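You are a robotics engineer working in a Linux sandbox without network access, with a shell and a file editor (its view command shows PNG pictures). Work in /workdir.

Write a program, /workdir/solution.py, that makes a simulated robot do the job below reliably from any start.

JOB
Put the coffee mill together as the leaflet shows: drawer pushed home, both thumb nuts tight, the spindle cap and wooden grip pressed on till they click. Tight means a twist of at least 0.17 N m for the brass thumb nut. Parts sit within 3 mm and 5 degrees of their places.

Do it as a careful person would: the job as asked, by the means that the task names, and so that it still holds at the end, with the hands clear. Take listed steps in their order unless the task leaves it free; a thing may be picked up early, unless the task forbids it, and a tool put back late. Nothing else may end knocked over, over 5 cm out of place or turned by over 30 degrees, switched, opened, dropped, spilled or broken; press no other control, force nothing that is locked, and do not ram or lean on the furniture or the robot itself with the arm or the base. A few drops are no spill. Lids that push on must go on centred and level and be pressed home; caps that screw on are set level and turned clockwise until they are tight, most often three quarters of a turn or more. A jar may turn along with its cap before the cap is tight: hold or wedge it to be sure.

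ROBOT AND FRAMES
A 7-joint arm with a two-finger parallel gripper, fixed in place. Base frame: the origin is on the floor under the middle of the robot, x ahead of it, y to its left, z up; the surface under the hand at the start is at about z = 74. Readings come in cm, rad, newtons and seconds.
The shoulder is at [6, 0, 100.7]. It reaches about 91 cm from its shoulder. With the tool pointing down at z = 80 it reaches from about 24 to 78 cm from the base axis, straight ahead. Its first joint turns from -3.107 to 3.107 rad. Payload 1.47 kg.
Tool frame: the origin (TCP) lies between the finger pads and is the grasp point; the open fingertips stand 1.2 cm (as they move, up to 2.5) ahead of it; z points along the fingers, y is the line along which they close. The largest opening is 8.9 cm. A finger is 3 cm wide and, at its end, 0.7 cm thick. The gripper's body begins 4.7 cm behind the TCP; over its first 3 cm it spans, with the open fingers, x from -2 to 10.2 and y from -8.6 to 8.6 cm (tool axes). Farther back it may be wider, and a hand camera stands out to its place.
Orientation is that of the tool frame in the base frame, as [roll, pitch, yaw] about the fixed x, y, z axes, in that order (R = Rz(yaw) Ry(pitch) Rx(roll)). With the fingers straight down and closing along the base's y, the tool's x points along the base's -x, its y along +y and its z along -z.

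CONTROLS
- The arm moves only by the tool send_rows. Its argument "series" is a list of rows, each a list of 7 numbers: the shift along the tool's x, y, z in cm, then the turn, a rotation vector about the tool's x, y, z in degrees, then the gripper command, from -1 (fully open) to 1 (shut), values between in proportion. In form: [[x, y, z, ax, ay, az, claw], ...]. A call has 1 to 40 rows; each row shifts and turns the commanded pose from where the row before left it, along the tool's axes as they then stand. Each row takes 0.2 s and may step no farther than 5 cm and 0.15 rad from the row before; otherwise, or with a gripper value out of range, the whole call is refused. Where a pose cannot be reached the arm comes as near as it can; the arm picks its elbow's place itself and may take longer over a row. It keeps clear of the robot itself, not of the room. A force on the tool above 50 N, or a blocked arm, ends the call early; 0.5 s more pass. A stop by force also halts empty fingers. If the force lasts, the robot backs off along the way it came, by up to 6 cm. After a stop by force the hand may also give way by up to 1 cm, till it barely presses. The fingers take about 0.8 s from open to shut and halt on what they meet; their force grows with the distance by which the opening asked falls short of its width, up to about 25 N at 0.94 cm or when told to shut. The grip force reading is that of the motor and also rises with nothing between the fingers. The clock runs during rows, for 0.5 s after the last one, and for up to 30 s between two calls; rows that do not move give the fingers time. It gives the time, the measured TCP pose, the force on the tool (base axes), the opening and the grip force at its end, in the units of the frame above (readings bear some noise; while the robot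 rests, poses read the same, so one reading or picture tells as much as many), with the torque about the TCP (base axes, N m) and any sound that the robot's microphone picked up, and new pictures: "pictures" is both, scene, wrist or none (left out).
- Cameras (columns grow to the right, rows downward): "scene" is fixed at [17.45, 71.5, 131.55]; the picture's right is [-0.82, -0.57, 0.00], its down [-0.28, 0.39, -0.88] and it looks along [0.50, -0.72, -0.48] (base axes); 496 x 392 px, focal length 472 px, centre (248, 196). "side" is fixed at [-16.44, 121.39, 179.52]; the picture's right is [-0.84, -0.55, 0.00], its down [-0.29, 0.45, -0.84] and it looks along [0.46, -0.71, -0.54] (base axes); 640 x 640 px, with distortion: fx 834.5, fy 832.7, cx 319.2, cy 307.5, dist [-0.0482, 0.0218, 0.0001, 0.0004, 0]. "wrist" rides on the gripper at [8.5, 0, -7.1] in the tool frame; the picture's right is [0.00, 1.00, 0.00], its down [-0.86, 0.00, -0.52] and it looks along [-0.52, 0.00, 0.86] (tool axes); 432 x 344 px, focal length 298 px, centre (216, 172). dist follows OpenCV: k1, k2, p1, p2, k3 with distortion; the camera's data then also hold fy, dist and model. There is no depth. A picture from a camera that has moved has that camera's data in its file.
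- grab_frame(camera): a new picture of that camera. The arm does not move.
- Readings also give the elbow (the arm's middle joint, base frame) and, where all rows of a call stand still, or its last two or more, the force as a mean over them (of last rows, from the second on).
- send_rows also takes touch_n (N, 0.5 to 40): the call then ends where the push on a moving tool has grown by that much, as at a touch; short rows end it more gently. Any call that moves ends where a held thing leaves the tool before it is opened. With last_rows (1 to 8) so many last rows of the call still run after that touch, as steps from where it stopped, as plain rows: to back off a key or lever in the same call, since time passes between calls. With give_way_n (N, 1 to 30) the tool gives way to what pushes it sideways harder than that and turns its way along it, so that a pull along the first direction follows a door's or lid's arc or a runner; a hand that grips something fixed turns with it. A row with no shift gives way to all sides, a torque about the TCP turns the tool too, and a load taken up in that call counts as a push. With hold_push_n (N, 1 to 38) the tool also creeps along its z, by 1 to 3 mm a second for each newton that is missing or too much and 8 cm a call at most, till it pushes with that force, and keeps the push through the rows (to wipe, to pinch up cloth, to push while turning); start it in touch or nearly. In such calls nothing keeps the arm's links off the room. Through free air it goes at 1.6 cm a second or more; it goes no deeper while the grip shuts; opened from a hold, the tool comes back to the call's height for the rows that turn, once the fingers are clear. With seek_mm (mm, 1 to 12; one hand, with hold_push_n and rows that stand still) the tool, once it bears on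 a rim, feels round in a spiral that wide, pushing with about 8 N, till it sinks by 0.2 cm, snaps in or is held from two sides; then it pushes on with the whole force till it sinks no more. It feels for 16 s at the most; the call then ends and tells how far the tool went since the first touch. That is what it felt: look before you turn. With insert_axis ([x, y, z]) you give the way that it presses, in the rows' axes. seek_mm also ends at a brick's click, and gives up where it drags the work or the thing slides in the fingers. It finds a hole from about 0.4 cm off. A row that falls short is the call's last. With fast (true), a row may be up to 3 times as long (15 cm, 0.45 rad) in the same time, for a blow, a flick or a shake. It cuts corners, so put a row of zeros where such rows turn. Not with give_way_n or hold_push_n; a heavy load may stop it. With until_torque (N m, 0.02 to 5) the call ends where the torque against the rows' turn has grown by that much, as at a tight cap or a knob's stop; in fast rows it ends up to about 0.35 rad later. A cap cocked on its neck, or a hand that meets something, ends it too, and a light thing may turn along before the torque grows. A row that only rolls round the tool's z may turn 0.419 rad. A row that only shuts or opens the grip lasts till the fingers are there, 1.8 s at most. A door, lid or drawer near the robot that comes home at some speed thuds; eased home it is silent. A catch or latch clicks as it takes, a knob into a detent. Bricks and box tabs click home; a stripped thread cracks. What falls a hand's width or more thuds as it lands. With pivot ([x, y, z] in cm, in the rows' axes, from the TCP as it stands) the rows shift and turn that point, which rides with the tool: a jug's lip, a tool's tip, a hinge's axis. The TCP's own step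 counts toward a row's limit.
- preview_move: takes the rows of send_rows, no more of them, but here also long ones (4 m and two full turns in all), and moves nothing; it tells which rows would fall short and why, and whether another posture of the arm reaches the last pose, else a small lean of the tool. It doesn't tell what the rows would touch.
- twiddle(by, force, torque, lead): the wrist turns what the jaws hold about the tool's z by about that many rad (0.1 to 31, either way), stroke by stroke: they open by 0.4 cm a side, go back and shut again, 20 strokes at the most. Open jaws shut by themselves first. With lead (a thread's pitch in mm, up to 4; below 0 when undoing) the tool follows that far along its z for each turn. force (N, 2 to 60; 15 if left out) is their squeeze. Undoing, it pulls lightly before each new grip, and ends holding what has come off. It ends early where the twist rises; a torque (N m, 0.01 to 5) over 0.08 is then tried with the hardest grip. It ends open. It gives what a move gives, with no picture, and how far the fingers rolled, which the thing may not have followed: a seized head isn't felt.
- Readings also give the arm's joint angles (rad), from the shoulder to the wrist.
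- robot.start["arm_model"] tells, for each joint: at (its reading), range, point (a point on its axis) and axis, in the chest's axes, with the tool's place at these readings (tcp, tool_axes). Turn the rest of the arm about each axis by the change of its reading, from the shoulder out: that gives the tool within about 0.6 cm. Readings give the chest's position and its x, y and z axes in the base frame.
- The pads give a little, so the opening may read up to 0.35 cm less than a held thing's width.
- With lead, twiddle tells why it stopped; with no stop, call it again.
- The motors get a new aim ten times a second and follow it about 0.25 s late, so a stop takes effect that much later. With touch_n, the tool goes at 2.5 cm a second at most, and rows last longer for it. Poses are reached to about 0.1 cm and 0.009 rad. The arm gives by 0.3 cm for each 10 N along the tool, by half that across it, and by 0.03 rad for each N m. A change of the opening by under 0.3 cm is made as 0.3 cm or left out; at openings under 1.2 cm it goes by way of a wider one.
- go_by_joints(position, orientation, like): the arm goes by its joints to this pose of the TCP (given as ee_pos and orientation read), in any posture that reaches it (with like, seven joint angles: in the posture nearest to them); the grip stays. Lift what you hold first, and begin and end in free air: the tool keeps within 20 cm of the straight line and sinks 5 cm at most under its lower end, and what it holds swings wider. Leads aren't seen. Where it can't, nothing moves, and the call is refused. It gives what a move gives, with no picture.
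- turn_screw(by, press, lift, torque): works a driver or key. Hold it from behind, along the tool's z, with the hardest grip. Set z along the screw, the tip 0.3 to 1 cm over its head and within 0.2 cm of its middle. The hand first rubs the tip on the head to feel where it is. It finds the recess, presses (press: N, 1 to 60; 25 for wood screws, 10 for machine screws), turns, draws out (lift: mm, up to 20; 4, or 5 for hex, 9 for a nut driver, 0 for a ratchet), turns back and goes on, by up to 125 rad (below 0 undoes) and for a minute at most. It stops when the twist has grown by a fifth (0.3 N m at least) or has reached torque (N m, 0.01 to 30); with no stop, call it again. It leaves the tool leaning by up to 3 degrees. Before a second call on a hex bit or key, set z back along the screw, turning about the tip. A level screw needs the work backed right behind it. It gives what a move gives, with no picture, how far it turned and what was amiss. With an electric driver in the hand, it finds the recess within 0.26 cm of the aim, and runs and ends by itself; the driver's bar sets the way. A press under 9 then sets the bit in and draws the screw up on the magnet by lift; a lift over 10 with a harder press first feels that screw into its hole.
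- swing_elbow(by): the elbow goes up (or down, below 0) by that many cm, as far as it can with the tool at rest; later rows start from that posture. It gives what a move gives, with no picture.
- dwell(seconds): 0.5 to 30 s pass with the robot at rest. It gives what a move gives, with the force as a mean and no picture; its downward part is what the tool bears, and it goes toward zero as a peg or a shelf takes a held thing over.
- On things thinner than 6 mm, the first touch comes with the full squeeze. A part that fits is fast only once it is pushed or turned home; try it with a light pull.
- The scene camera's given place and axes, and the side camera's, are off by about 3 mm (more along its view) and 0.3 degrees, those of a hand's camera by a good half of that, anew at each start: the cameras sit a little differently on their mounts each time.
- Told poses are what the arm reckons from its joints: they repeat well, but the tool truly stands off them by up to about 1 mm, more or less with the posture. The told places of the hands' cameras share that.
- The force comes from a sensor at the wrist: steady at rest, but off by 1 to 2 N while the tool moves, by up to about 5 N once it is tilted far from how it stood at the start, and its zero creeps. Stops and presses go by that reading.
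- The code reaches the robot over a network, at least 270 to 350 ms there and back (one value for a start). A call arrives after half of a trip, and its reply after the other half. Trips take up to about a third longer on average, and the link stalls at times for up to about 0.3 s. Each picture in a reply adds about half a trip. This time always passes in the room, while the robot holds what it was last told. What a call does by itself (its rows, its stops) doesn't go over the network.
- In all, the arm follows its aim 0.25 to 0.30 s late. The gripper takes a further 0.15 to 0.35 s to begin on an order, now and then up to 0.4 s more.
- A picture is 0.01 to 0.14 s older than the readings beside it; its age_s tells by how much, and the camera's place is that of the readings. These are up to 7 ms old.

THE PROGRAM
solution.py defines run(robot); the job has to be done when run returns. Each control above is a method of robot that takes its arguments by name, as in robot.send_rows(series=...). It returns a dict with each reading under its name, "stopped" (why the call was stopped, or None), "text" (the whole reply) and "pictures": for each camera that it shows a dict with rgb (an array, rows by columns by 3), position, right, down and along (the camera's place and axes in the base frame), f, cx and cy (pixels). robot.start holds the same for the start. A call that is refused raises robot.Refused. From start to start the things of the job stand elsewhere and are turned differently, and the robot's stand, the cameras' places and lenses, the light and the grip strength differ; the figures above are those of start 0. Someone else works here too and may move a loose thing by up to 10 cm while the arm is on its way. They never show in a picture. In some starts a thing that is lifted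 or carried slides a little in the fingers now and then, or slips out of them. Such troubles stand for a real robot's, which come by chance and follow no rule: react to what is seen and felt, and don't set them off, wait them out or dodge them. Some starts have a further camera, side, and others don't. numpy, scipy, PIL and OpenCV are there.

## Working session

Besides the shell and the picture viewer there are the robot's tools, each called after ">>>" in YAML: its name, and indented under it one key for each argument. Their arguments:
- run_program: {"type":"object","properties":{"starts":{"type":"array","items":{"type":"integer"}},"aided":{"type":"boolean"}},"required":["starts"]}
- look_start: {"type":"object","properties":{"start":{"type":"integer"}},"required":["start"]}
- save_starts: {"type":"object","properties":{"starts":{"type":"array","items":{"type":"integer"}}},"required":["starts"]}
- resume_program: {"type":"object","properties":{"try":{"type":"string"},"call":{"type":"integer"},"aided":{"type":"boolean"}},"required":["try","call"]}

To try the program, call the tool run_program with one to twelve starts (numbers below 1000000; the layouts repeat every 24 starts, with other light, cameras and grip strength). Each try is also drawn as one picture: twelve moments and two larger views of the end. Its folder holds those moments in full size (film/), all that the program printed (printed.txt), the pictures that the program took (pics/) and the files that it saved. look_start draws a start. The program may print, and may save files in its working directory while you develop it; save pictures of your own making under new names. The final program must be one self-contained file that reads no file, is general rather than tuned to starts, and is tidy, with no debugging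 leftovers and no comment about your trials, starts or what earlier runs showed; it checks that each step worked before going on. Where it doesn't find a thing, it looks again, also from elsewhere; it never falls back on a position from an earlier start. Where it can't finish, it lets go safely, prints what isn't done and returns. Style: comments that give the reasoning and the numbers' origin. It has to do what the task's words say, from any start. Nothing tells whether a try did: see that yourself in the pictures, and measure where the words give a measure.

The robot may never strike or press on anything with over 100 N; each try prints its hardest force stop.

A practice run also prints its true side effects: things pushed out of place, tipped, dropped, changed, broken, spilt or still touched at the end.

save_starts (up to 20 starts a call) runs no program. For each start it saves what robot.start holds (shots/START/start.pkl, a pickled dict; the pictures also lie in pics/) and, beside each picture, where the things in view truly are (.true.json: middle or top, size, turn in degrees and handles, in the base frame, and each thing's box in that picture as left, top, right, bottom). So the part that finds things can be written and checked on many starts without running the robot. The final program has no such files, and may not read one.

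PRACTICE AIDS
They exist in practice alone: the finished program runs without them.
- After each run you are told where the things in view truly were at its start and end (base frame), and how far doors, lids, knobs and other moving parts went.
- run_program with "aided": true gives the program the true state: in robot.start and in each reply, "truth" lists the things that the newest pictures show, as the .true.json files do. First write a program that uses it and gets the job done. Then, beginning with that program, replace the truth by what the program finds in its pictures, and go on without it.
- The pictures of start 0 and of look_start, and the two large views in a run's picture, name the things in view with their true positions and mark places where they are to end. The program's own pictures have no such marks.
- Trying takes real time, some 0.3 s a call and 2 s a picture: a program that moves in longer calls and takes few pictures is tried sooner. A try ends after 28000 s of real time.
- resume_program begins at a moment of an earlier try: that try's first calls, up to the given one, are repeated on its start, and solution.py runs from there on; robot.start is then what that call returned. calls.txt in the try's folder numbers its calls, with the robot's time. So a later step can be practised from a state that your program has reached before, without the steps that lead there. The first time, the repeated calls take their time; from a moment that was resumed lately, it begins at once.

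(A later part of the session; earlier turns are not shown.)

```bash
cd /workdir; cat src/a_base.py src/b_arm.py src/c_shapes.py
```

```text
"""Put the coffee mill together as its leaflet shows.

Every thing of the job has a small solid model.  The wrist camera's sharp edges
are fitted to these models, which tells where a part lies, how it sits in the
fingers and whether it has gone home; the same models keep the hand clear of
the other things.  Lengths are in cm, angles in degrees, joint angles in rad,
and a pose is a 4 x 4 matrix in the robot's base frame.
"""
import heapq
import itertools
from functools import cached_property, lru_cache

import cv2
import numpy as np
from scipy import ndimage
from scipy.spatial import cKDTree
from scipy.spatial.transform import Rotation

cv2.setNumThreads(1)

TABLE = 74.0                    # the table's top, from the task
X, Y, Z = np.eye(3)


# ---------------------------------------------------------------- poses

def shift(x=0.0, y=0.0, z=0.0):
    pose = np.eye(4)
    pose[:3, 3] = x, y, z
    return pose


def turn(axis, degrees, about=(0, 0, 0)):
    """A turn round an axis that runs through the point `about`."""
    pose = np.eye(4)
    pose[:3, :3] = cv2.Rodrigues(unit(axis) * np.radians(degrees))[0]
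    pose[:3, 3] = about - pose[:3, :3] @ about
    return pose


def nudge(step, about=(0, 0, 0)):
    """Six numbers as a pose: a shift, and a rotation vector (rad) at `about`."""
    pose = np.eye(4)
    pose[:3, :3] = cv2.Rodrigues(np.array(step[3:6], float))[0]
    pose[:3, 3] = step[:3] + about - pose[:3, :3] @ about
    return pose


def inverse(pose):
    return np.linalg.inv(pose)


def carry(pose, points):
    """Points in a pose's frame, given in the frame that the pose stands in."""
    return np.asarray(points, float) @ pose[:3, :3].T + pose[:3, 3]


def length(vectors):
    return np.linalg.norm(vectors, axis=-1)


def unit(vectors):
    vectors = np.asarray(vectors, float)
    return vectors / np.maximum(length(vectors), 1e-12)[..., None]


def rotation_vector(matrices):
    return Rotation.from_matrix(matrices[..., :3, :3]).as_rotvec()


def angle_between(a, b):
    return np.degrees(np.arccos(np.clip(np.sum(unit(a) * unit(b), -1), -1, 1)))


def heading(vector):
    return float(np.degrees(np.arctan2(vector[1], vector[0])))


def wrap(degrees, period=360.0):
    return (degrees + period / 2) % period - period / 2


def hand_down(yaw=0.0, pitch=0.0):
    """Fingers down, the camera on the side that `yaw` points to; a pitch
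    swings the fingertips toward that side."""
    return turn(Z, yaw) @ turn(Y, -pitch) @ np.diag([1.0, -1, -1, 1])


class Trouble(Exception):
    """A step did not go as planned; the message says what was seen or felt."""


# ---------------------------------------------------------------- the arm

WIDEST = 8.89                   # the fingers' largest opening


def finger_reach(opening):
    """How far the fingertips stand ahead of the TCP.  They swing on links, so
    this changes with the opening; measured by touching the table."""
    return float(np.interp(opening, [0, 1.1, 2.2, 3.6, 5.3, 7.07, WIDEST],
                           [2.47, 2.54, 2.57, 2.45, 2.25, 1.87, 1.25]))


class Arm:
    """The robot's controls in terms of poses, and the arm's kinematics."""

    def __init__(self, robot):
        self.robot = robot
        model = {key: np.array(value, float)
                 for key, value in robot.start["arm_model"].items()}
        chest = shift(*robot.start["chest position"])
        chest[:3, :3] = np.transpose(robot.start["chest axes"])
        self.zero, self.limits = model["at"], model["range"]
        self.pivots = carry(chest, model["point"])
        self.axes = unit(model["axis"] @ chest[:3, :3].T)
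        tool = shift(*model["tcp"])
        tool[:3, :3] = Rotation.from_matrix(model["tool_axes"].T).as_matrix()
        self.tool = chest @ tool
        self.shoulder = self.pivots[1]
        self.claw = -1.0
        self.read(robot.start)
        self.aim = self.pose

    def read(self, reply):
        self.pose = shift(*reply["ee_pos"])
        self.pose[:3, :3] = Rotation.from_euler("xyz", reply["orientation"]).as_matrix()
        self.joints = np.array(reply["joint angles"], float)
        self.opening = reply["opening"]
        self.force = np.array(reply["contact_force"], float)
        self.stopped = reply["stopped"] or ""
        self.text = reply["text"]

    def forward(self, joints):
        """Tool poses, and each joint's pivot and axis, for rows of joint angles."""
        joints = np.atleast_2d(joints)
        link = np.tile(np.eye(4), (len(joints), 1, 1))
        pivots, axes = [], []
        for pivot, axis, angle in zip(self.pivots, self.axes, (joints - self.zero).T):
            pivots.append(link[:, :3, :3] @ pivot + link[:, :3, 3])
            axes.append(link[:, :3, :3] @ axis)
            step = np.tile(np.eye(4), (len(joints), 1, 1))
            step[:, :3, :3] = Rotation.from_rotvec(np.outer(angle, axis)).as_matrix()
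            step[:, :3, 3] = pivot - step[:, :3, :3] @ pivot
            link = link @ step
        return link @ self.tool, np.stack(pivots, 1), np.stack(axes, 1)

    def solve(self, poses):
        """Joint angles for tool poses, and which of them can be reached.  The
        third joint stays at zero, which keeps the elbow up, away from the table."""
        poses = np.reshape(poses, (-1, 4, 4))
        wrist = poses[:, :3, 3] - 22 * poses[:, :3, 2] - self.shoulder
        joints = np.tile([0, 0.2, 0, 1.3, 0, 1.1, 0], (len(poses), 1))
        joints[:, 0] = np.arctan2(wrist[:, 1], wrist[:, 0])
        rest = np.swapaxes(self.forward(joints)[0], 1, 2)[:, :3, :3] @ poses[:, :3, :3]
        joints[:, 6] = np.arctan2(rest[:, 1, 0] - rest[:, 0, 1], rest[:, 0, 0] + rest[:, 1, 1])
        todo = np.arange(len(poses))
        for _ in range(40):     # damped least squares; 30 cm weigh as much as 1 rad
            now, pivots, axes = self.forward(joints[todo])
            miss = np.c_[(poses[todo, :3, 3] - now[:, :3, 3]) / 30, rotation_vector(
                poses[todo, :3, :3] @ np.swapaxes(now[:, :3, :3], 1, 2))]
            slope = np.concatenate([np.cross(axes, now[:, None, :3, 3] - pivots) / 30, axes], 2)
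            slope[:, 2] = 0
            step = (slope @ np.linalg.solve(np.swapaxes(slope, 1, 2) @ slope + 1e-3 * np.eye(6),
                                            miss[..., None]))[..., 0]
            joints[todo] += step / np.maximum(1, np.abs(step).max(1) / 0.4)[:, None]
            todo = todo[length(miss) > 5e-4]
            if not len(todo):
                break
        joints[:, 6] = wrap(joints[:, 6], 2 * np.pi)
        reached = ((joints > self.limits[:, 0] + 0.06) & (joints < self.limits[:, 1] - 0.06)).all(1)
        reached &= (joints[:, 3] > 0.62) & (joints[:, 3] < 2.9)     # the elbow is straight at 0.4
        reached &= np.abs(joints[:, 4]) < 1.9                       # the wrist is not flipped over
        reached[todo] = False
        return joints, reached

    def jump(self, pose, joints):
        """Go through free air by the joints."""
        self.read(self.robot.go_by_joints(
            position=pose[:3, 3].tolist(), like=joints.tolist(),
            orientation=Rotation.from_matrix(pose[:3, :3]).as_euler("xyz").tolist()))
        self.aim = self.pose

    def rows(self, start, goal, step, degrees):
        """Rows for a straight move, in even steps no longer than those given."""
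        way = goal[:3, 3] - start[:3, 3]
        spin = rotation_vector(start[:3, :3].T @ goal[:3, :3])
        count = int(max(1, np.ceil(length(way) / step), np.ceil(np.degrees(length(spin)) / degrees)))
        frames = start[:3, :3] @ Rotation.from_rotvec(np.outer(range(count), spin / count)).as_matrix()
        return [[*(way / count @ frame), *np.degrees(spin / count), self.claw] for frame in frames]

    def send(self, rows, **options):
        self.read(self.robot.send_rows(series=np.array(rows, float).tolist(), **options))

    def glide(self, *goals, step=3.0, degrees=7.0, **options):
        """Move straight through poses, with one step length for all or one for each.  Rows add up
        from the commanded pose, not the measured one, so that is tracked in `aim`.  True if not stopped."""
        start = self.aim
        rows = [row for leg in zip((start,) + goals, goals, np.broadcast_to(step, len(goals)))
                for row in self.rows(*leg, degrees)]
        for first in range(0, len(rows), 40):
            self.send(rows[first:first + 40], **options)
            if self.stopped or "out of reach" in self.text:
                self.aim = self.pose
                return False
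        self.aim = self.pose if "hold_push_n" in options else goals[-1]
        return True

    def set_claw(self, opening):
        """The opening that the next rows will ask for; 0 is the full squeeze."""
        self.claw = float(np.clip(1 - 2 * opening / WIDEST, -1, 1))

    def grip(self, opening):
        self.set_claw(opening)
        self.send([[0, 0, 0, 0, 0, 0, self.claw]])


# ---------------------------------------------------------------- solid models

def box(x0, x1, y0, y1):
    return np.array([[x0, y0], [x1, y0], [x1, y1], [x0, y1]], float)


def arc(radius, x=0.0, y=0.0, start=0.0, end=352.5, count=48):
    angles = np.radians(np.linspace(start, end, count))
    return np.c_[x + radius * np.cos(angles), y + radius * np.sin(angles)]


def tube(inner, outer, top, foot=0.0):
    return box(inner, outer, foot, top)


def around(loop, spacing):
    """Walk round an anticlockwise loop.  Gives its corners with the outward
    normals before and after them, and evenly spread points with their normal."""
    sides = np.roll(loop, -1, 0) - loop
    normals = unit(sides[:, ::-1] * [1, -1])
    ends = np.cumsum(length(sides))
    count = max(12, int(ends[-1] / spacing))
    along = (np.arange(count) + 0.5) * ends[-1] / count
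    side = np.searchsorted(ends, along)
    points = loop[side] + sides[side] - unit(sides[side]) * (ends[side] - along)[:, None]
    return (loop, np.roll(normals, 1, 0), normals), (points, normals[side])


class Solid:
    """A flat outline with holes, either drawn along z between two heights or,
    without heights, turned round z.  Loops run anticlockwise.  A dark solid
    takes up room but shows no edges."""

    def __init__(self, outline, heights=None, holes=(), at=np.eye(4), dark=False):
        self.loops = [np.array(outline, float)] + [hole[::-1] for hole in holes]
        self.heights, self.at, self.back, self.dark = heights, at, inverse(at), dark
        low, high = self.loops[0].min(0), self.loops[0].max(0)
        if heights:
            self.bounds = np.array([[*low, heights[0]], [*high, heights[1]]])
        else:
            self.bounds = np.array([[-high[0], -high[0], low[1]], [high[0], high[0], high[1]]])
        self.middle = carry(at, self.bounds.mean(0))
        self.radius = length(self.bounds[1] - self.bounds[0]) / 2
        self.cell = max(0.02, (high - low).max() / 400)
        self.corner = low - 1.5
        self.cells = np.ceil((high - low + 3) / self.cell).astype(int)

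    @cached_property
    def table(self):
        """The signed distance to the outline on a fine grid."""
        mask = np.zeros(self.cells[::-1], np.uint8)
        drawn = [[loop for loop in self.loops]] + ([] if self.heights else [[self.loops[0] * [-1, 1]]])
        for loops in drawn:     # a turned outline is mirrored, so that its axis is no surface
            cv2.fillPoly(mask, [np.int32((loop - self.corner) / self.cell * 16) for loop in loops], 1, shift=4)
        outside, inside = (cv2.distanceTransform(m, cv2.DIST_L2, 0) for m in (1 - mask, mask))
        return np.where(mask, 1 - inside, outside) * np.float32(self.cell)

    def distance(self, points):
        """Signed distance of points that are given in the solid's own frame."""
        x, y, z = points[..., 0], points[..., 1], points[..., 2]
        u, v = (x, y) if self.heights else (np.hypot(x, y), z)
        u, v = (u - self.corner[0]) / self.cell, (v - self.corner[1]) / self.cell
        i, j = np.clip(u, 0, self.cells[0] - 1), np.clip(v, 0, self.cells[1] - 1)
        flat = self.table[(j + 0.5).astype(int), (i + 0.5).astype(int)] + np.hypot(u - i, v - j) * self.cell
        if not self.heights:
            return flat
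        beyond = np.maximum(self.heights[0] - z, z - self.heights[1])
        return np.where((flat > 0) & (beyond > 0), np.hypot(flat, beyond), np.maximum(flat, beyond))

    def blocks(self, points, eye):
        """Which lines from points to an eye pass through the solid."""
        points, eye = carry(self.back, points), carry(self.back, eye)
        rays = unit(eye - points) + 1e-9
        cuts = (self.bounds[:, None] - points) / rays
        enter = np.maximum(cuts.min(0).max(1), 0.2)
        leave = np.minimum(cuts.max(0).min(1), length(eye - points))
        hit = leave > enter
        if hit.any():
            enter, inside = enter[hit, None], (leave - enter)[hit, None]
            along = enter + inside * np.linspace(0.03, 0.97, int(np.clip(inside.max() / 0.2, 4, 32)))
            hit[hit] = self.distance(points[hit, None] + along[..., None] * rays[hit, None]).min(1) < -0.015
        return hit

    def edges(self, spacing):
        """Bits of edge: place, direction and the normals of the two faces that
        meet there.  Round faces count as many narrow flat ones."""
        bits = []

        def add(*vectors):
            bits.append(np.stack(np.broadcast_arrays(*vectors), -2).reshape(-1, 4, 3))

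        def level(flat, z):
            return np.c_[flat, np.full(len(flat), z)]

        def spun(flat, angles):
            r, z = np.moveaxis(np.atleast_2d(flat)[:, None], -1, 0)
            return np.stack(np.broadcast_arrays(r * np.cos(angles), r * np.sin(angles), z), -1)

        for loop in self.loops:
            (corners, before, after), (points, normals) = around(loop, spacing)
            if self.heights:
                for z, face in zip(self.heights, (-Z, Z)):
                    add(level(points, z), np.cross(Z, level(normals, 0)), level(normals, 0), face)
                for z in np.arange(self.heights[0] + spacing / 2, self.heights[1], spacing):
                    add(level(corners, z), Z, level(before, 0), level(after, 0))
                continue
            for corner, a, b in zip(corners, before, after):
                if corner[0] > 0:
                    angles = np.linspace(0, 2 * np.pi, max(12, int(6.3 * corner[0] / spacing)), False)
                    add(spun(corner, angles), spun([1, 0], angles + np.pi / 2), spun(a, angles), spun(b, angles))
            keep = (points[:, 0] > 0.01) & (np.abs(normals[:, 0]) > 0.05)
            points, normals, angles = points[keep], normals[keep], np.radians(np.arange(0, 360, 10))
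            add(spun(points, angles), spun(normals[:, ::-1] * [-1, 1], angles),
                spun(normals, angles - np.radians(5)), spun(normals, angles + np.radians(5)))
        bits = np.concatenate(bits) @ self.at[:3, :3].T
        bits[:, 0] += self.at[:3, 3]
        return bits


class Shape:
    """Solids that move as one."""

    def __init__(self, *solids):
        self.solids = solids
        corners = np.concatenate([carry(s.at, list(itertools.product(*s.bounds.T))) for s in solids])
        self.bounds = np.array([corners.min(0), corners.max(0)])
        self.middle = self.bounds.mean(0)
        self.size = (self.bounds[1] - self.bounds[0]).max() / 2
        self.radius = length(corners - self.middle).max()
        self.spacing = float(np.clip(self.size / 16, 0.14, 0.4))

    def distance(self, points):
        return np.min([s.distance(carry(s.back, points)) for s in self.solids], 0)

    @cached_property
    def edges(self):
        """The bits of edge that lie on the surface, and which of them are creases.
        A ring of points round a crease is far from half buried."""
        bits = np.concatenate([solid.edges(self.spacing) for solid in self.solids if not solid.dark])
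        ring = arc(0.12, start=11.25, end=348.75, count=16)
        buried = (self.distance(bits[:, None, 0] + ring[:, :1] * bits[:, None, 2] + ring[:, 1:] * np.cross(
            bits[:, 1], bits[:, 2])[:, None]) < 0).mean(1)
        sharp = angle_between(bits[:, 2], bits[:, 3]) > 35
        keep = (buried < 0.85) & ~(sharp & (np.abs(buried - 0.5) < 0.05))
        bevelled = sharp & (buried < 0.45)      # a bevel of 0.5 mm moves the edge that shows inward
        bits[bevelled, 0] -= 0.02 * (bits[bevelled, 2] + bits[bevelled, 3])
        return bits[keep], sharp[keep], buried[keep] > 0.55

    @cached_property
    def skin(self):
        """Points spread over the surface, one to each cell of a grid."""
        points = self.edges[0][:, 0]
        return points[np.unique(np.round(points / (3 * self.spacing)), axis=0, return_index=True)[1]]

    @cached_property
    def core(self):
        """Points inside: whichever way it is seen, their pixels show this shape."""
        points = np.random.default_rng(0).uniform(*self.bounds, (4000, 3))
        return points[self.distance(points) < -0.04][:120]


def lathe(*outline):
    return Shape(Solid(outline))


@lru_cache(maxsize=32)
def fingers(opening, grow=0.0):
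    """Both fingers as the wrist camera sees them, made larger by `grow`."""
    tip = finger_reach(opening) + grow
    outline = np.array([[-grow, tip], [-grow, tip - 9], [3.0 + grow, tip - 9],
                        [1.2 + grow, tip - 4.3], [0.7 + grow, tip]]) + [opening / 2, 0]
    upright = turn(Z, 90) @ turn(X, 90)
    return Shape(*(Solid(outline, (-1.4 - grow, 1.4 + grow), at=turn(Z, side) @ upright) for side in (0, 180)))


def post(x, y, radius, top, foot=0.0, dark=False):
    return Solid(tube(0, radius, top, foot), at=shift(x, y), dark=dark)


# The models' sizes were measured in close pictures and between the fingers.  A
# part's frame has its origin under its axis, z up as it sits in the mill.  The
# mill's x points to the right as seen from its front, and its y to the back.
STUD = 6.8                      # the studs stand this far to either side of the spindle
BOLT = [(0, 9), (0.3, 9), (0.3, 14.2), (0.35, 14.3), (0.35, 15.7), (0.2, 15.9), (0, 15.9)]
MILL = Shape(
    Solid(box(-8.8, 8.8, -8.25, 7.75), (0, 1.15)),
    Solid([(-7.8, -6.5), (-4.8, -6.5), (-4.8, 5.3), (4.8, 5.3), (4.8, -6.5), (7.8, -6.5),
           (7.8, 6.5), (-7.8, 6.5)], (1.15, 5.4)),
    Solid(box(-7.8, 7.8, -6.5, 6.5), (5.4, 9.0), holes=[arc(2.6)]),
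    Solid(tube(2.3, 4.3, 9.3, 9.0)),
    Solid([(1.7, 5.5), (2.9, 5.5), (2.9, 9.1), (2.3, 9.1), (2.3, 7.8), (1.7, 7.8)], dark=True),
    Solid(tube(0.52, 0.82, 7.6, 6.0)),
    Solid(BOLT, at=shift(STUD)), Solid(BOLT, at=shift(-STUD)))
DRAWER = Shape(
    Solid(box(-4.62, 4.62, 0, 11.3), (0, 0.4)),
    Solid([(-4.62, 0), (-4.14, 0), (-4.14, 10.82), (4.14, 10.82), (4.14, 0), (4.62, 0),
           (4.62, 11.3), (-4.62, 11.3)], (0.4, 4.0)),
    Solid(box(-5.4, 5.4, -1, 0), (0.05, 4.8)),
    Solid([(0, 0), (0.5, 0), (0.5, 1.2), (1.0, 1.2), (1.0, 2.0), (0.6, 2.2), (0, 2.2)],
          at=shift(0, -1, 2.4) @ turn(X, 90)))
BURR = lathe(*tube(1.52, 2.1, 2.6))
SPINDLE = Shape(
    Solid([(0, 0), (0.4, 0), (0.4, 1.45), (1.0, 1.45), (1.3, 1.8), (0.9, 4.35), (0.4, 4.35), (0.4, 10.4),
           (0.3, 10.4), (0.3, 13.15), (0.2, 13.3), (0, 13.3)]),
    Solid(arc(0.4, start=30, end=330, count=6), (10.4, 12.0)))
SPRING = lathe(*tube(0.54, 0.82, 1.95))
COLLAR = lathe(*tube(0.46, 1.1, 0.8))
PILLAR = lathe(*tube(0.37, 0.8, 4.7))
HOPPER = lathe((2.15, 0), (2.65, 0), (2.65, 1.1), (3.4, 1.35), (4.15, 1.8), (4.8, 2.4), (5.28, 3.2), (5.57, 4.22),
               (5.22, 4.22), (4.85, 3.2), (4.4, 2.5), (3.8, 1.9), (3.1, 1.45), (2.15, 1.12))
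BRIDGE = Shape(Solid(box(-8, 8, -1.1, 1.1), (0, 0.8), holes=[arc(0.73), arc(0.38, STUD), arc(0.38, -STUD)]))
BUSH = lathe((0.42, 0), (0.65, 0), (0.65, 0.8), (1.2, 0.8), (1.2, 1.5), (0.42, 1.5))
NUT = lathe((0.33, 0), (0.7, 0), (0.7, 0.4), (1.22, 0.4), (1.22, 1.4), (0.33, 1.4))
KNOB = 3.35                     # from the middle of a lid's round edge to its knob
LID = Shape(
    Solid(arc(5.55, 0, 0, 12.3, 167.7, 24), (0.35, 0.72)),
    Solid(arc(5.1, 0, 0, 15, 165, 24), (0, 0.35)),
    Solid([(0, 0.7), (0.72, 0.7), (0.72, 2.0), (0.45, 2.27), (0, 2.27)], at=shift(0, KNOB)))
WHEEL = lathe(*tube(0.5, 2.0, 0.8))
WASHER = lathe(*tube(0.5, 1.4, 0.4))
THROW = 8.5                     # from the crank's hub to its pin
CRANK = Shape(
    Solid(tube(0.38, 1.2, 1.36)),
    Solid(box(1.0, THROW - 0.5, -0.57, 0.57), (0.55, 1.2)),
    Solid([(0, 0), (0.8, 0), (0.8, 1.3), (0.32, 1.3), (0.32, 3.05), (0.2, 3.2), (0, 3.2)], at=shift(THROW)))
CAP = lathe((0.33, 0), (0.9, 0), (0.9, 1.2), (0.68, 1.5), (0.36, 1.73), (0, 1.8), (0, 1.2), (0.33, 1.2))
GRIP = lathe((0.36, 0), (0.95, 0), (0.95, 1.55), (1.38, 2.2), (1.42, 2.8), (1.38, 3.4), (1.0, 3.9), (0.6, 4.0),
             (0, 4.0), (0, 2.4), (0.36, 2.4))

# The parts are laid out on two green boards; the left one has pegs, pedestals
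# and two rails.  Green on green shows no edges to speak of.
BOARD = 0.8
SLAB = Solid(np.concatenate([arc(0.8, x * 14.7, y * 12.7, a, a + 90, 5) for x, y, a in
                             ((1, 1, 0), (-1, 1, 90), (-1, -1, 180), (1, -1, 270))]), (0, BOARD))
LEFT_BOARD = Shape(
    SLAB, Solid(tube(0.45, 0.95, 2.2), at=shift(6, -10.5), dark=True),
    post(-0.5, -6.5, 0.7, 1.4, dark=True), post(-7, -8, 1.0, 1.4, dark=True),
    *(post(x, y, 0.32, 1.9, dark=True) for x, y in ((-0.5, 10.5), (-0.5, 5), (-0.5, -1), (-6.5, -1), (-0.5, -6.5), (-7, -8))),
    *(Solid(box(-14.6, -10.4, y - 0.4, y + 0.4), (0, 1.6), dark=True) for y in (-3.5, 3.5)))
RIGHT_BOARD = Shape(SLAB, post(-11.5, 9, 0.8, 1.5, dark=True), post(-11.5, 9, 0.32, 1.85, dark=True))
# The leaflet is an A3 sheet that leans back at 60 degrees on a stand behind the right board.
LEAFLET = Shape(Solid([(-0.2, 0), (18.5, 0), (15.6, 27.2)], (-21.2, 21.2), at=turn(X, 90)))
```

```bash
cd /workdir; cat src/d_view.py
```

```text
# ---------------------------------------------------------------- pictures

class Thing:
    """A shape at a pose; the pose is None while nobody knows where it is."""

    def __init__(self, shape, pose=None):
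        self.shape, self.pose = shape, pose

    @property
    def middle(self):
        return carry(self.pose, self.shape.middle)

    def distance(self, points):
        return self.shape.distance(carry(inverse(self.pose), points))


def told_camera(picture):
    pose = shift(*picture["position"])
    pose[:3, :3] = Rotation.from_matrix(
        np.transpose([picture["right"], picture["down"], picture["along"]])).as_matrix()
    return pose


class Lens:
    """Where the wrist camera is told to sit on the hand, by how much it is off,
    and how it renders the table's colour."""

    def __init__(self, picture, tool):
        self.mount = inverse(tool) @ told_camera(picture)
        self.error = np.eye(4)
        self.table_tint = np.zeros(3)


class View:
    """One picture of the wrist camera, with its sharp edges."""

    BINS = 8                    # edge directions that the coarse search tells apart
    TWIST = 2.5                 # an edge that is 23 degrees askew counts as 2 px away

    def __init__(self, picture, lens, opening):
        self.rgb, self.lens, self.opening = picture["rgb"], lens, opening
        self.told = told_camera(picture)
        self.focal = picture["f"]
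        self.centre = np.array([picture["cx"], picture["cy"]]) - 0.5
        self.size = np.array(self.rgb.shape[1::-1])
        self.tool = self.told @ inverse(lens.mount)

    @property
    def camera(self):
        return self.told @ self.lens.error

    def project(self, points):
        """Pixels of points, and their depths."""
        camera = self.camera
        local = (points - camera[:3, 3]) @ camera[:3, :3]
        depth = np.maximum(local[..., 2], 1e-3)
        return self.centre + self.focal * local[..., :2] / depth[..., None], depth

    def across(self, points, directions):
        """For bits of edge: the unit normal in the picture, and by how many
        pixels they move along it for a shift by 1 cm along x, y and z."""
        camera = self.camera
        sight = points - camera[:3, 3]
        plane = np.cross(sight, directions)
        local = plane @ camera[:3, :2]
        scale = np.maximum(length(local), 1e-9)[..., None]
        return local / scale, plane / scale * self.focal / (sight @ camera[:3, 2])[..., None]

    def framed(self, pixels):
        return ((pixels > 3) & (pixels < self.size - 4)).all(-1)

    @cached_property
    def open_area(self):
        """The pixels that the fingers leave free, less the picture's rim."""
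        mask = np.pad(np.ones(self.size[::-1] - 2, np.uint8), 1)
        for finger in fingers(round(self.opening, 1), 0.15).solids:
            corners = np.array([(*c, z) for c in finger.loops[0] for z in finger.heights])
            pixels = self.project(carry(self.tool @ finger.at, corners))[0]
            cv2.fillConvexPoly(mask, cv2.convexHull(np.int32(np.clip(pixels, -9000, 9000))), 0)
        return mask.astype(bool)

    def area_beside(self, things):
        """The open pixels that are well clear of these things."""
        free = self.open_area.astype(np.uint8)
        for thing in things:
            pixels, depth = self.project(carry(thing.pose, thing.shape.skin))
            if depth.max() > 5:
                hull = cv2.convexHull(np.int32(pixels[depth > 5]))
                cv2.polylines(cv2.fillConvexPoly(free, hull, 0), [hull], True, 0, 4)
        return free.astype(bool)

    def pick(self, image, pixels):
        u, v = np.moveaxis(np.clip(pixels + 0.5, 0, self.size - 1).astype(int), -1, 0)
        return image[v, u]

    def shows(self, points):
        pixels = self.project(points)[0]
        return self.framed(pixels) & self.pick(self.open_area, pixels)

    def on_level(self, pixels, z):
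        """The points at a height that pixels show."""
        camera = self.camera
        rays = np.c_[(pixels - self.centre) / self.focal, np.ones(len(pixels))] @ camera[:3, :3].T
        return camera[:3, 3] + rays * (z - camera[2, 3]) / np.minimum(rays[:, 2:], -0.05)

    def tint(self, pixels):
        """Colours as the logarithms of red to green, of blue to green and of the
        brightness, less those of the table: the camera's cast and gain drop out."""
        red, green, blue = np.moveaxis(np.log(self.pick(self.rgb, pixels) + 8.0), -1, 0)
        return np.stack([red - green, blue - green, (red + green + blue) / 3], -1) - self.lens.table_tint

    @cached_property
    def edges(self):
        """Sharp edges to a fraction of a pixel, with their unit normals.  Shadows
        and the table's grain are soft, so they fail the test for a narrow peak."""
        smooth = cv2.GaussianBlur(self.rgb.astype(np.float32), (0, 0), 0.7)
        dx, dy = (cv2.Scharr(smooth, -1, *order, scale=1 / 32) for order in ((1, 0), (0, 1)))
        xx, xy, yy = ((a * b).mean(2) for a, b in ((dx, dx), (dx, dy), (dy, dy)))
        angle = np.arctan2(2 * xy, xx - yy) / 2
        strength = np.sqrt((xx + yy + np.hypot(xx - yy, 2 * xy)) / 2)
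        v, u = np.nonzero(strength > max(2.0, 2.5 * np.median(strength)))
        pixels, peak = np.c_[u, v], strength[v, u]
        normals = np.c_[np.cos(angle[v, u]), np.sin(angle[v, u])]
        far_back, back, front, far_front = (ndimage.map_coordinates(
            strength, (pixels + step * normals).T[::-1], order=1, mode="nearest") for step in (-2.5, -1, 1, 2.5))
        keep = (peak >= back) & (peak > front) & (np.minimum(far_back, far_front) < 0.55 * peak)
        offset = (back - front)[keep] / (2 * (back + front - 2 * peak)[keep])
        return pixels[keep] + offset[:, None] * normals[keep], normals[keep]

    def keyed(self, pixels, normals):
        """Pixels with two more coordinates for the edge's direction, whichever side is dark."""
        x, y = normals.T
        return np.c_[pixels, self.TWIST * (x * x - y * y), self.TWIST * 2 * x * y]

    @cached_property
    def tree(self):
        return cKDTree(self.keyed(*self.edges))

    def bin_of(self, normals):
        return np.arctan2(normals[..., 1], normals[..., 0]) / np.pi * self.BINS

    @cached_property
    def gaps(self):
        """For each direction, the distance to the next such edge in quarter pixels."""
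        pixels, normals = self.edges
        maps = np.ones((self.BINS, *self.size[::-1]), np.uint8)
        for number, plane in enumerate(maps):
            u, v = np.clip(pixels + 0.5, 0, self.size - 1).astype(int)[
                np.abs(wrap(self.bin_of(normals) - number, self.BINS)) < 0.9].T
            plane[v, u] = 0
            plane[:] = np.minimum(4 * cv2.distanceTransform(plane, cv2.DIST_L2, 3), 255)
        return maps

    def hidden(self, points, things):
        """Which points lie behind one of the things."""
        eye = self.camera[:3, 3]
        hidden = np.zeros(len(points), bool)
        if not len(points):
            return hidden
        middle = points.mean(0)
        spread, sight = length(points - middle).max(), eye - middle

        def in_line(centre, radius):
            along = np.clip((centre - middle) @ sight / (sight @ sight), 0, 1)
            return length(middle + along * sight - centre) < radius + spread * (1 - along) + 0.5

        for thing in things:
            if in_line(thing.middle, thing.shape.radius):
                back = inverse(thing.pose)
                for solid in thing.shape.solids:
                    if in_line(carry(thing.pose, solid.middle), solid.radius):
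                        hidden |= solid.blocks(carry(back, points), carry(back, eye))
        return hidden

    def outline(self, thing, others=(), held=False):
        """The numbers of a thing's bits of edge that should show in this picture."""
        bits = thing.shape.edges[0]
        numbers = np.nonzero(facing(thing.shape, carry(inverse(thing.pose), self.camera[:3, 3])))[0]
        points = carry(thing.pose, bits[numbers, 0])
        if held:                # it lies between the fingers, not behind them
            others = [*others, Thing(fingers(round(self.opening, 1)), self.tool)]
        numbers = numbers[self.framed(self.project(points)[0]) if held else self.shows(points)]
        points = carry(thing.pose, bits[numbers, 0] + 0.04 * (bits[numbers, 2] + bits[numbers, 3]))
        return numbers[~self.hidden(points, [thing, *others])]

    def sweep(self, shape, pose, offsets, held=False):
        """A quick and rough score for a shape at a pose, shifted by each of many offsets."""
        camera = self.camera
        bits = shape.edges[0][facing(shape, carry(inverse(pose), camera[:3, 3]))]
        bits = bits[::len(bits) // 80 + 1]
        points = carry(pose, bits[:, 0])
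        bins = np.round(self.bin_of(self.across(points, bits[:, 1] @ pose[:3, :3].T)[0])).astype(int) % self.BINS
        local = np.float32(camera[:3, :3].T @ (points - camera[:3, 3]).T)[:, :, None] + np.float32(
            camera[:3, :3].T @ offsets.T)[:, None]
        scale = np.float32(self.focal) / np.maximum(local[2], 1e-3)
        u, v = (np.clip(local[k] * scale + np.float32(self.centre[k] + 0.5), 0, self.size[k] - 1).astype(int)
                for k in (0, 1))
        gaps = self.gaps[bins[:, None], v, u] / (4 * scale)
        shown = self.open_area[v, u] | held & (v > 0) & (v < self.size[1] - 1)
        return np.where(shown, 1 / (1 + (gaps / 0.18) ** 2), 0.25).mean(0)     # an edge 1.8 mm off counts half

    def match(self, thing, numbers, reach):
        """Pair bits of a thing's edge with the picture's edges.  Gives their places,
        their motion as in `across`, the pixels by which they miss, and their length in pixels."""
        bits = thing.shape.edges[0][numbers]
        points, directions = carry(thing.pose, bits[:, 0]), bits[:, 1] @ thing.pose[:3, :3].T
        pixels = self.project(points)[0]
        normals, motion = self.across(points, directions)
        _, found = self.tree.query(self.keyed(pixels, normals), distance_upper_bound=np.hypot(reach, 2.2))
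        lost = found == self.tree.n
        miss = np.sum((self.edges[0][np.where(lost, 0, found)] - pixels) * normals, 1)
        span = length(self.project(points + thing.shape.spacing * directions)[0] - pixels)
        return points, motion, np.where(lost, 99.0, miss), span


def facing(shape, eye):
    """Which bits of edge show toward an eye: creases with a face turned to it
    (both faces, in a hollow), and the outlines of round faces."""
    bits, sharp, hollow = shape.edges
    first, second = (np.einsum("nk,...nk->...n", bits[:, face], eye[..., None, :] - bits[:, 0]) > 0 for face in (2, 3))
    return np.where(sharp, first | second, (first != second) & ~hollow)


def weights(miss, span, reach):
    """Tukey's weights; each 4 px of edge count as one reading that is good to half a pixel."""
    return np.clip(1 - (miss / reach) ** 2, 0, 1) ** 2 * span


LOOSE = (3, 3, 3, 60, 60, 60)   # how far a pose may be off: cm along x, y, z and degrees round them
STANDING = (3, 3, 0.001, 0.001, 0.001, 60)


def fit(thing, views, others=(), doubt=LOOSE, axes=np.eye(4), reaches=(5, 3, 2, 1.5), held=False, pivot=None):
    """Move a thing till its edges lie on those in the pictures, and give its
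    score.  `doubt` tells how far its present pose may be off, along `axes`."""
    frame = np.kron(np.eye(2), axes[:3, :3])
    prior = frame @ np.diag(np.r_[doubt[:3], np.radians(doubt[3:])] ** -2.0) @ frame.T
    pivot = thing.shape.middle if pivot is None else pivot
    gone = np.zeros(6)
    for number, reach in enumerate(reaches):
        if number % 2 == 0:
            shown = [view.outline(thing, others, held) for view in views]
        for _ in range(3):
            about = carry(thing.pose, pivot)
            matrix, pull = prior.copy(), -prior @ gone
            for view, numbers in zip(views, shown):
                points, motion, miss, span = view.match(thing, numbers, reach)
                slope = np.c_[motion, np.cross(points - about, motion)]
                weighted = slope.T * weights(miss, span, reach) / max(1, reach / 1.5) ** 2
                matrix += weighted @ slope
                pull += weighted @ miss
            step = np.linalg.solve(matrix, pull)
            thing.pose = nudge(step, about) @ thing.pose
            gone += step
    return score(thing, views, others, held)


def score(thing, views, others=(), held=False):
    """The share of a thing's visible edges that the pictures show within about
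    a pixel.  Little visible edge proves little: 10 px more count as missed."""
    found, total = 0.0, 10.0
    for view in views:
        _, _, miss, span = view.match(thing, view.outline(thing, others, held), 2.5)
        found += np.sum(span * np.exp(-(miss / 1.2) ** 2))
        total += span.sum()
    return found / total


def calibrate(lens, views, things, others=()):
    """Find how the camera sits on its mount, together with the poses of large
    things that stand flat on the table and show from many sides.  The task puts
    the mount's error at about 2 mm and 0.2 degrees."""
    doubt = np.r_[[0.2] * 3, np.radians([0.2] * 3), np.tile([3, 3, 0.001, 1e-5, 1e-5, 1], len(things))]
    gone = np.zeros(len(doubt))
    gone[:6] = np.r_[lens.error[:3, 3], rotation_vector(lens.error)]
    shown = [(view, number, view.outline(thing, [t for t in others if t is not thing]))
             for view in views for number, thing in enumerate(things)]
    for reach in (6, 5, 4, 3, 3, 2, 2, 1.5, 1.5):
        matrix, pull = np.diag(doubt ** -2.0), -gone / doubt ** 2
        for view, number, numbers in shown:
            points, motion, miss, span = view.match(things[number], numbers, reach)
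            camera = view.camera
            slope = np.zeros((len(points), len(doubt)))
            slope[:, :6] = -np.c_[motion @ camera[:3, :3], np.cross(points - camera[:3, 3], motion) @ camera[:3, :3]]
            slope[:, 6 + 6 * number:12 + 6 * number] = np.c_[motion, np.cross(points - things[number].middle, motion)]
            # The edges of one picture share the arm's error, so together they count for less.
            weighted = slope.T * weights(miss, span, reach) / 20
            matrix += weighted @ slope
            pull += weighted @ miss
        step = np.linalg.solve(matrix, pull)
        gone += step
        lens.error = lens.error @ nudge(step[:6])
        for thing, own in zip(things, step[6:].reshape(-1, 6)):
            thing.pose = nudge(own, thing.middle) @ thing.pose
```

```bash
cd /workdir; cat src/e_find.py
```

```text
# ---------------------------------------------------------------- finding things

# Ranges of View.tint for each kind of surface: lowest and highest of its three numbers.
GREEN = (-0.55, -0.05, -0.7), (-0.25, 0.2, 0.7)
BLACK = (-0.6, -0.1, -9), (0.05, 0.6, -0.85)
STEEL = (-0.6, 0.13, -1.6), (-0.08, 0.6, 1.2)
DULL_STEEL = (-0.6, -0.15, -1.8), (-0.05, 0.6, -0.05)   # it mirrors the board or the table
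BRASS = (-0.35, -3, -1.8), (0.32, -0.1, 1.2)
PALE_BRASS = (-0.35, -3, -1.8), (0.13, -0.05, 1.2)
BRONZE = (0.12, -1.2, -1.8), (0.5, -0.1, 1.2)
RED = (0.36, -0.1, -1.2), (1.2, 0.5, 1.0)
OAK = (-0.1, -0.18, -1.2), (0.1, 0.18, 0.8)
WOOD = (-0.15, -0.4, -1.5), (0.25, 0.15, 0.7)

GRID = np.stack(np.meshgrid(np.arange(24, 97, 0.5), np.arange(-80, 80, 0.5), indexing="ij"), -1)    # over the table


def within(tints, colour):
    return ((tints > colour[0]) & (tints < colour[1])).all(-1)


def lattice(reach, step, first=X, second=Y):
    """Offsets that fill a disc."""
    line = np.arange(-(reach // step), reach // step + 0.5) * step
    offsets = (line[:, None, None] * first + line[:, None] * second).reshape(-1, 3)
    return offsets[length(offsets) <= reach + 1e-6]


def tilt_of(pose):
    return float(angle_between(pose[:3, 2], Z))


class Part(Thing):
    """A part of the mill, with the places where the fingers can pinch it.  It looks the
    same at `spins` turns round its axis (0: at every turn), and with `flips` also
    upside down.  Fallen over, it leans by `lies` degrees."""

    def __init__(self, name, shape, colour, pinches, spins=0, flips=False, lies=90):
        super().__init__(shape)
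        self.name, self.colour, self.pinches = name, colour, pinches
        self.spins, self.flips, self.lies = spins, flips, lies
        self.worth = 0.0        # the score of the pose
        self.mounted = False

    def alike(self, pose):
        """The poses that can't be told from this one."""
        sides = [np.eye(4)] + self.flips * [turn(Y, 180, self.shape.middle)]
        return np.array([pose @ turn(Z, yaw) @ side for side in sides for yaw in range(0, 360, 360 // (self.spins or 24))])

    def likelihood(self, pose):
        """Most parts stand upright, or nearly so on a board's edge; few lean oddly."""
        tilt = min(tilt_of(pose), 180 - tilt_of(pose)) if self.flips else tilt_of(pose)
        return 1.0 if tilt < 20 else 0.95 if abs(tilt - self.lies) < 15 else 0.85

    def attitudes(self, upright):
        """Turns to try in a search, so close together that no edge is over 3 mm off."""
        step = min(20, np.degrees(0.6 / self.shape.size))

        def angles(span):
            return np.linspace(0, span, int(np.ceil(span / step)), False)

        if self.spins:
            sides = [(X, 0)] if upright else [(X, 90), (X, -90), (X, 180), (X, 155), (Y, 90), (Y, -90), (Y, 168)]
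            return [turn(Z, yaw) @ turn(*side) for side in sides for yaw in angles(360 / self.spins)]
        if upright:             # a wide part may stand with one side on a board's edge
            return [np.eye(4)] + [turn(Z, yaw) @ turn(Y, 11) for yaw in range(0, 360, 30) if 1.9 < self.shape.bounds[1, 0]]
        tilts = np.r_[angles(90)[1:], 90, [] if self.flips else 180 - angles(90)]
        return [turn(Z, yaw / max(0.02, np.sin(np.radians(tilt)))) @ turn(Y, tilt)
                for tilt in tilts for yaw in angles(360 * max(0.02, np.sin(np.radians(tilt))))]


def colour_share(views, colours, z, things=()):
    """For each point of the grid at a height, the share of pictures that show it in
    one of these colours, and the number of pictures that show it past the things."""
    points = np.dstack([GRID, np.full(GRID.shape[:2], z)])
    right, seen = np.zeros(GRID.shape[:2]), np.zeros(GRID.shape[:2])
    for view in views:
        pixels = view.project(points)[0]
        shown, tints = view.pick(view.area_beside(things), pixels), view.tint(pixels)
        seen += shown
        right += shown & np.any([within(tints, colour) for colour in colours], 0)
    return right / np.maximum(seen, 1), seen


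def patches(mask, least):
    """The grid points of each patch that covers so many square cm, the largest first."""
    labels, count = ndimage.label(ndimage.binary_opening(mask, iterations=2))
    found = [GRID[labels == number + 1] for number in range(count)]
    return sorted((np.float32(patch) for patch in found if len(patch) / 4 > least), key=len, reverse=True)


def learn_table_tint(lens, views):
    """Most of what the pictures show is the table, whose wood is redder than green and greener than blue."""
    lens.table_tint = np.zeros(3)
    points = np.c_[GRID[::4, ::4].reshape(-1, 2), np.full(GRID[::4, ::4, 0].size, TABLE)]
    tints = np.concatenate([view.tint(view.project(points[view.shows(points)])[0]) for view in views])
    lens.table_tint = np.median(tints[tints[:, 0] - tints[:, 1] > 0.2], 0)


def find_boards(views):
    """The two largest green patches, the left one first."""
    green = patches(colour_share(views, [GREEN], TABLE + BOARD)[0] > 0.3, 300)[:2]
    if len(green) < 2:
        raise Trouble("the two boards with the parts are not in sight")
    boards = []
    for shape, patch in zip((LEFT_BOARD, RIGHT_BOARD), sorted(green, key=lambda patch: -patch[:, 1].mean())):
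        middle, _, yaw = cv2.minAreaRect(patch)
        boards.append(Thing(shape, shift(*middle, TABLE) @ turn(Z, wrap(yaw, 90))))
        fit(boards[-1], nearest_views(views, boards[-1].middle, 9), doubt=STANDING, reaches=(12, 8, 5, 3))
    return boards


def find_leaflet(views, board):
    """The leaflet's foot runs along the far edge of the right board."""
    pose, offsets = shift(*board.pose[:2, 3], TABLE) @ shift(16.3, -3), lattice(6, 0.3)
    scores = sum(view.sweep(LEAFLET, pose, offsets) for view in nearest_views(views, pose[:3, 3] + 8 * Z, 5))
    return Thing(LEAFLET, shift(*offsets[scores.argmax()]) @ pose)


def find_clutter(views, things):
    """Things such as cloths that have no part in the job: patches in neither the table's
    nor the boards' colour, and larger than any part.  Each is boxed in 4 cm high."""
    share, seen = colour_share(views, [OAK, GREEN], TABLE + 1, things)
    foreign = ndimage.gaussian_filter(np.float32((share < 0.3) & (seen > 0)), 2.5) > 0.6
    outlines = [cv2.convexHull(patch)[:, 0] for patch in patches(foreign, 160)]
    return [Thing(Shape(Solid(outline, (0, 4))), shift(z=TABLE)) for outline in outlines]


def find_mill(views):
    """The mill has the only wide black disc; its edges then tell how it is turned."""
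    disc = np.float32(length(np.dstack(np.mgrid[-8:9, -8:9])) < 8.5)
    blackness = cv2.filter2D(colour_share(views, [BLACK], TABLE + 9.3)[0], -1, disc / disc.sum())
    place = np.array([*GRID.reshape(-1, 2)[blackness.argmax()], TABLE])
    views, offsets = nearest_views(views, place + 9 * Z, 7), lattice(1.5, 0.3)
    scores = np.array([sum(view.sweep(MILL, shift(*place) @ turn(Z, yaw), offsets) for view in views)
                       for yaw in range(0, 180, 3)])
    yaw, offset = np.unravel_index(scores.argmax(), scores.shape)
    mill = Thing(MILL, shift(*place + offsets[offset]) @ turn(Z, 3 * yaw))
    if face_front(mill, views) < 0.35:
        raise Trouble("the mill is not in sight")
    return mill


def face_front(mill, views):
    """Only the drawer's opening and the wider foot tell the mill's front from its back."""
    other = Thing(MILL, mill.pose @ turn(Z, 180))
    scores = [fit(thing, views, doubt=STANDING, reaches=(8, 5, 3, 2)) for thing in (mill, other)]
    if scores[1] > scores[0]:
        mill.pose = other.pose
    return max(scores)


def nearest_views(views, point, count):
    """The pictures that look most nearly at a point."""
    return sorted(views, key=lambda view: angle_between(point - view.camera[:3, 3], view.camera[:3, 2])
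                  + 30 * ~view.shows(point))[:count]


def seeds(part, views, things, z, homes, count):
    """Places at a height where sharp edges crowd that have the part's colour on one side
    and belong to none of the things known.  Those near one of its likely homes come first."""
    crowd, seen = np.zeros(GRID.shape[:2]), np.zeros(GRID.shape[:2])
    boards = [thing for thing in things if SLAB in thing.shape.solids]
    for view in views:
        free = view.area_beside(thing for thing in things if thing not in boards and thing.middle[2] > z - 1.2)
        pixels, normals = view.edges
        keep = view.pick(free, pixels) & (within(view.tint(pixels + 2 * normals), part.colour)
                                                       | within(view.tint(pixels - 2 * normals), part.colour))
        points = view.on_level(pixels[keep], z)
        for board in boards:
            points = points[np.abs(SLAB.distance(carry(inverse(board.pose), points) * [1, 1, 0] + 0.4 * Z) - 0.1) > 0.49]
        crowd += np.histogram2d(*points[:, :2].T, [np.r_[line, 99] - 0.25 for line in (GRID[:, 0, 0], GRID[0, :, 1])],
                                weights=view.project(points)[1] / view.focal)[0]
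        seen += view.shows(np.dstack([GRID, np.full(GRID.shape[:2], z)]))
    size = min(part.shape.size, 4.5)
    crowd = ndimage.gaussian_filter(crowd / (seen + 0.5), 1.4 * size)
    peaks = (crowd == ndimage.maximum_filter(crowd, int(3 * size) | 1)) & (crowd > 0.003)
    away = np.min([length(GRID[peaks] - home[:2]) for home in homes], 0)
    return [np.array([*place, z]) for place in GRID[peaks][np.argsort(-crowd[peaks] / (1 + (away / 28) ** 4))[:count]]]


def colour_of(thing, views, others):
    tints = [np.zeros((0, 3))]
    for view in views:
        points = carry(thing.pose, thing.shape.core)
        points = points[view.shows(points)]
        tints.append(view.tint(view.project(points[~view.hidden(points, others)])[0]))
    tints = np.concatenate(tints)
    return np.median(tints, 0) if len(tints) else np.full(3, 9.0)


def belief(part, pose, views, others):
    """The score of a pose.  It counts for nothing in the wrong colour, inside something or in mid air."""
    guess = Thing(part.shape, pose)
    views, skin = nearest_views(views, guess.middle, 5), carry(pose, part.shape.skin)
    near = [other for other in others if length(other.middle - guess.middle) < other.shape.radius + part.shape.radius + 1]
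    gap = min([skin[:, 2].min() - TABLE] + [other.distance(skin).min() for other in near])
    if abs(gap) > 0.7 or not within(colour_of(guess, views, others), part.colour):
        return 0.0
    return score(guess, views, others) * part.likelihood(pose) * (1 - 0.5 * gap ** 2)


def best_shift(shape, pose, views, offsets, held=False):
    scores = np.mean([view.sweep(shape, pose, offsets, held) for view in views], 0)
    return scores.max(), shift(*offsets[scores.argmax()]) @ pose


def first(pair):
    return pair[0]


def guesses(part, seed, views, upright):
    """The poses near a seed that the pictures speak for most."""
    size = part.shape.size
    views, offsets = nearest_views(views, seed, 4), lattice(0.7 + 0.9 * size, 0.2 + 0.025 * size)
    found = []
    for attitude in part.attitudes(upright):
        height = -carry(attitude, part.shape.skin - part.shape.middle)[:, 2].min()
        pose = shift(*seed + (height - 0.9) * Z) @ attitude @ shift(*-part.shape.middle)
        found.append(best_shift(part.shape, pose, views[:2 if size > 4 else 1], offsets))
    best = []
    for _, pose in sorted(found, key=first)[-10:]:
        # One picture leaves the distance open: slide along its line of sight till the others agree.
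        sight = unit(carry(pose, part.shape.middle) - views[0].camera[:3, 3])
        worth, pose = best_shift(part.shape, pose, views, np.arange(-2, 2.1, 0.2)[:, None] * sight)
        best.append((worth * part.likelihood(pose), pose))
    return best


def climb(shape, pose, views):
    """Better a guess in steps that are wide enough to get past a neighbouring edge."""
    cube = 0.2 * np.array(list(itertools.product(range(-3, 4), repeat=3)))
    step = min(12, np.degrees(0.4 / shape.size))
    worth, pose = best_shift(shape, pose, views, cube)
    for _ in range(4):
        middle = carry(pose, shape.middle)
        turned = max((best_shift(shape, turn(axis, sign * step, middle) @ pose, views, cube[length(cube) < 0.45])
                      for axis in (X, Y, Z) for sign in (1, -1)), key=first)
        if turned[0] < worth + 0.005:
            break
        worth, pose = turned
    return pose


def locate(part, views, others, places, upright, fits=6):
    """Search pictures for a part at some places, upright or in all other attitudes.
    Gives the best score and its pose."""
    best = 0.0, None
    for _, pose in sorted((guess for seed in places for guess in guesses(part, seed, views, upright)), key=first)[::-1][:fits]:
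        nearest = nearest_views(views, carry(pose, part.shape.middle), 5)
        guess = Thing(part.shape, climb(part.shape, pose, nearest[:4]))
        fit(guess, nearest, others, (1, 1, 0.3, 15, 15, 15), reaches=(4, 2.5, 2, 1.5))
        best = max(best, (belief(part, guess.pose, views, others), guess.pose), key=first)
        if best[0] > 0.75:
            break
    return best


SURE, FAIR = 0.64, 0.42         # true fits score 0.6 to 0.9; a wrong shape on a real thing gets up to 0.55


def find_parts(parts, views, things, homes, levels=(TABLE + 1.5,)):
    """Give each of these parts its pose, if the pictures show it.  The clear cases
    are settled first, so that a doubtful one can't take the place of another part."""
    things, hopes = list(things), {part: (0.0, None) for part in parts}

    def settle(part, least):
        if hopes[part][0] > least:
            hopes[part] = belief(part, hopes[part][1], views, things), hopes[part][1]
        if hopes[part][0] > least:
            part.worth, part.pose = hopes.pop(part)
            things.append(part)

    for upright, least in ((True, SURE), (True, SURE - 0.08), (False, SURE)):
        for part in list(hopes):
            count = int(np.clip((28 if upright else 12) / part.shape.size, 3, 14))
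            places = [seed for z in levels for seed in seeds(part, views, things, z, homes, count)]
            hopes[part] = max(hopes[part], locate(part, views, things, places, upright), key=first)
            settle(part, least if part.shape.size > 4 else SURE)    # a long outline seldom fits by chance
    for part in sorted(hopes, key=lambda part: -hopes[part][0]):
        settle(part, FAIR)
```

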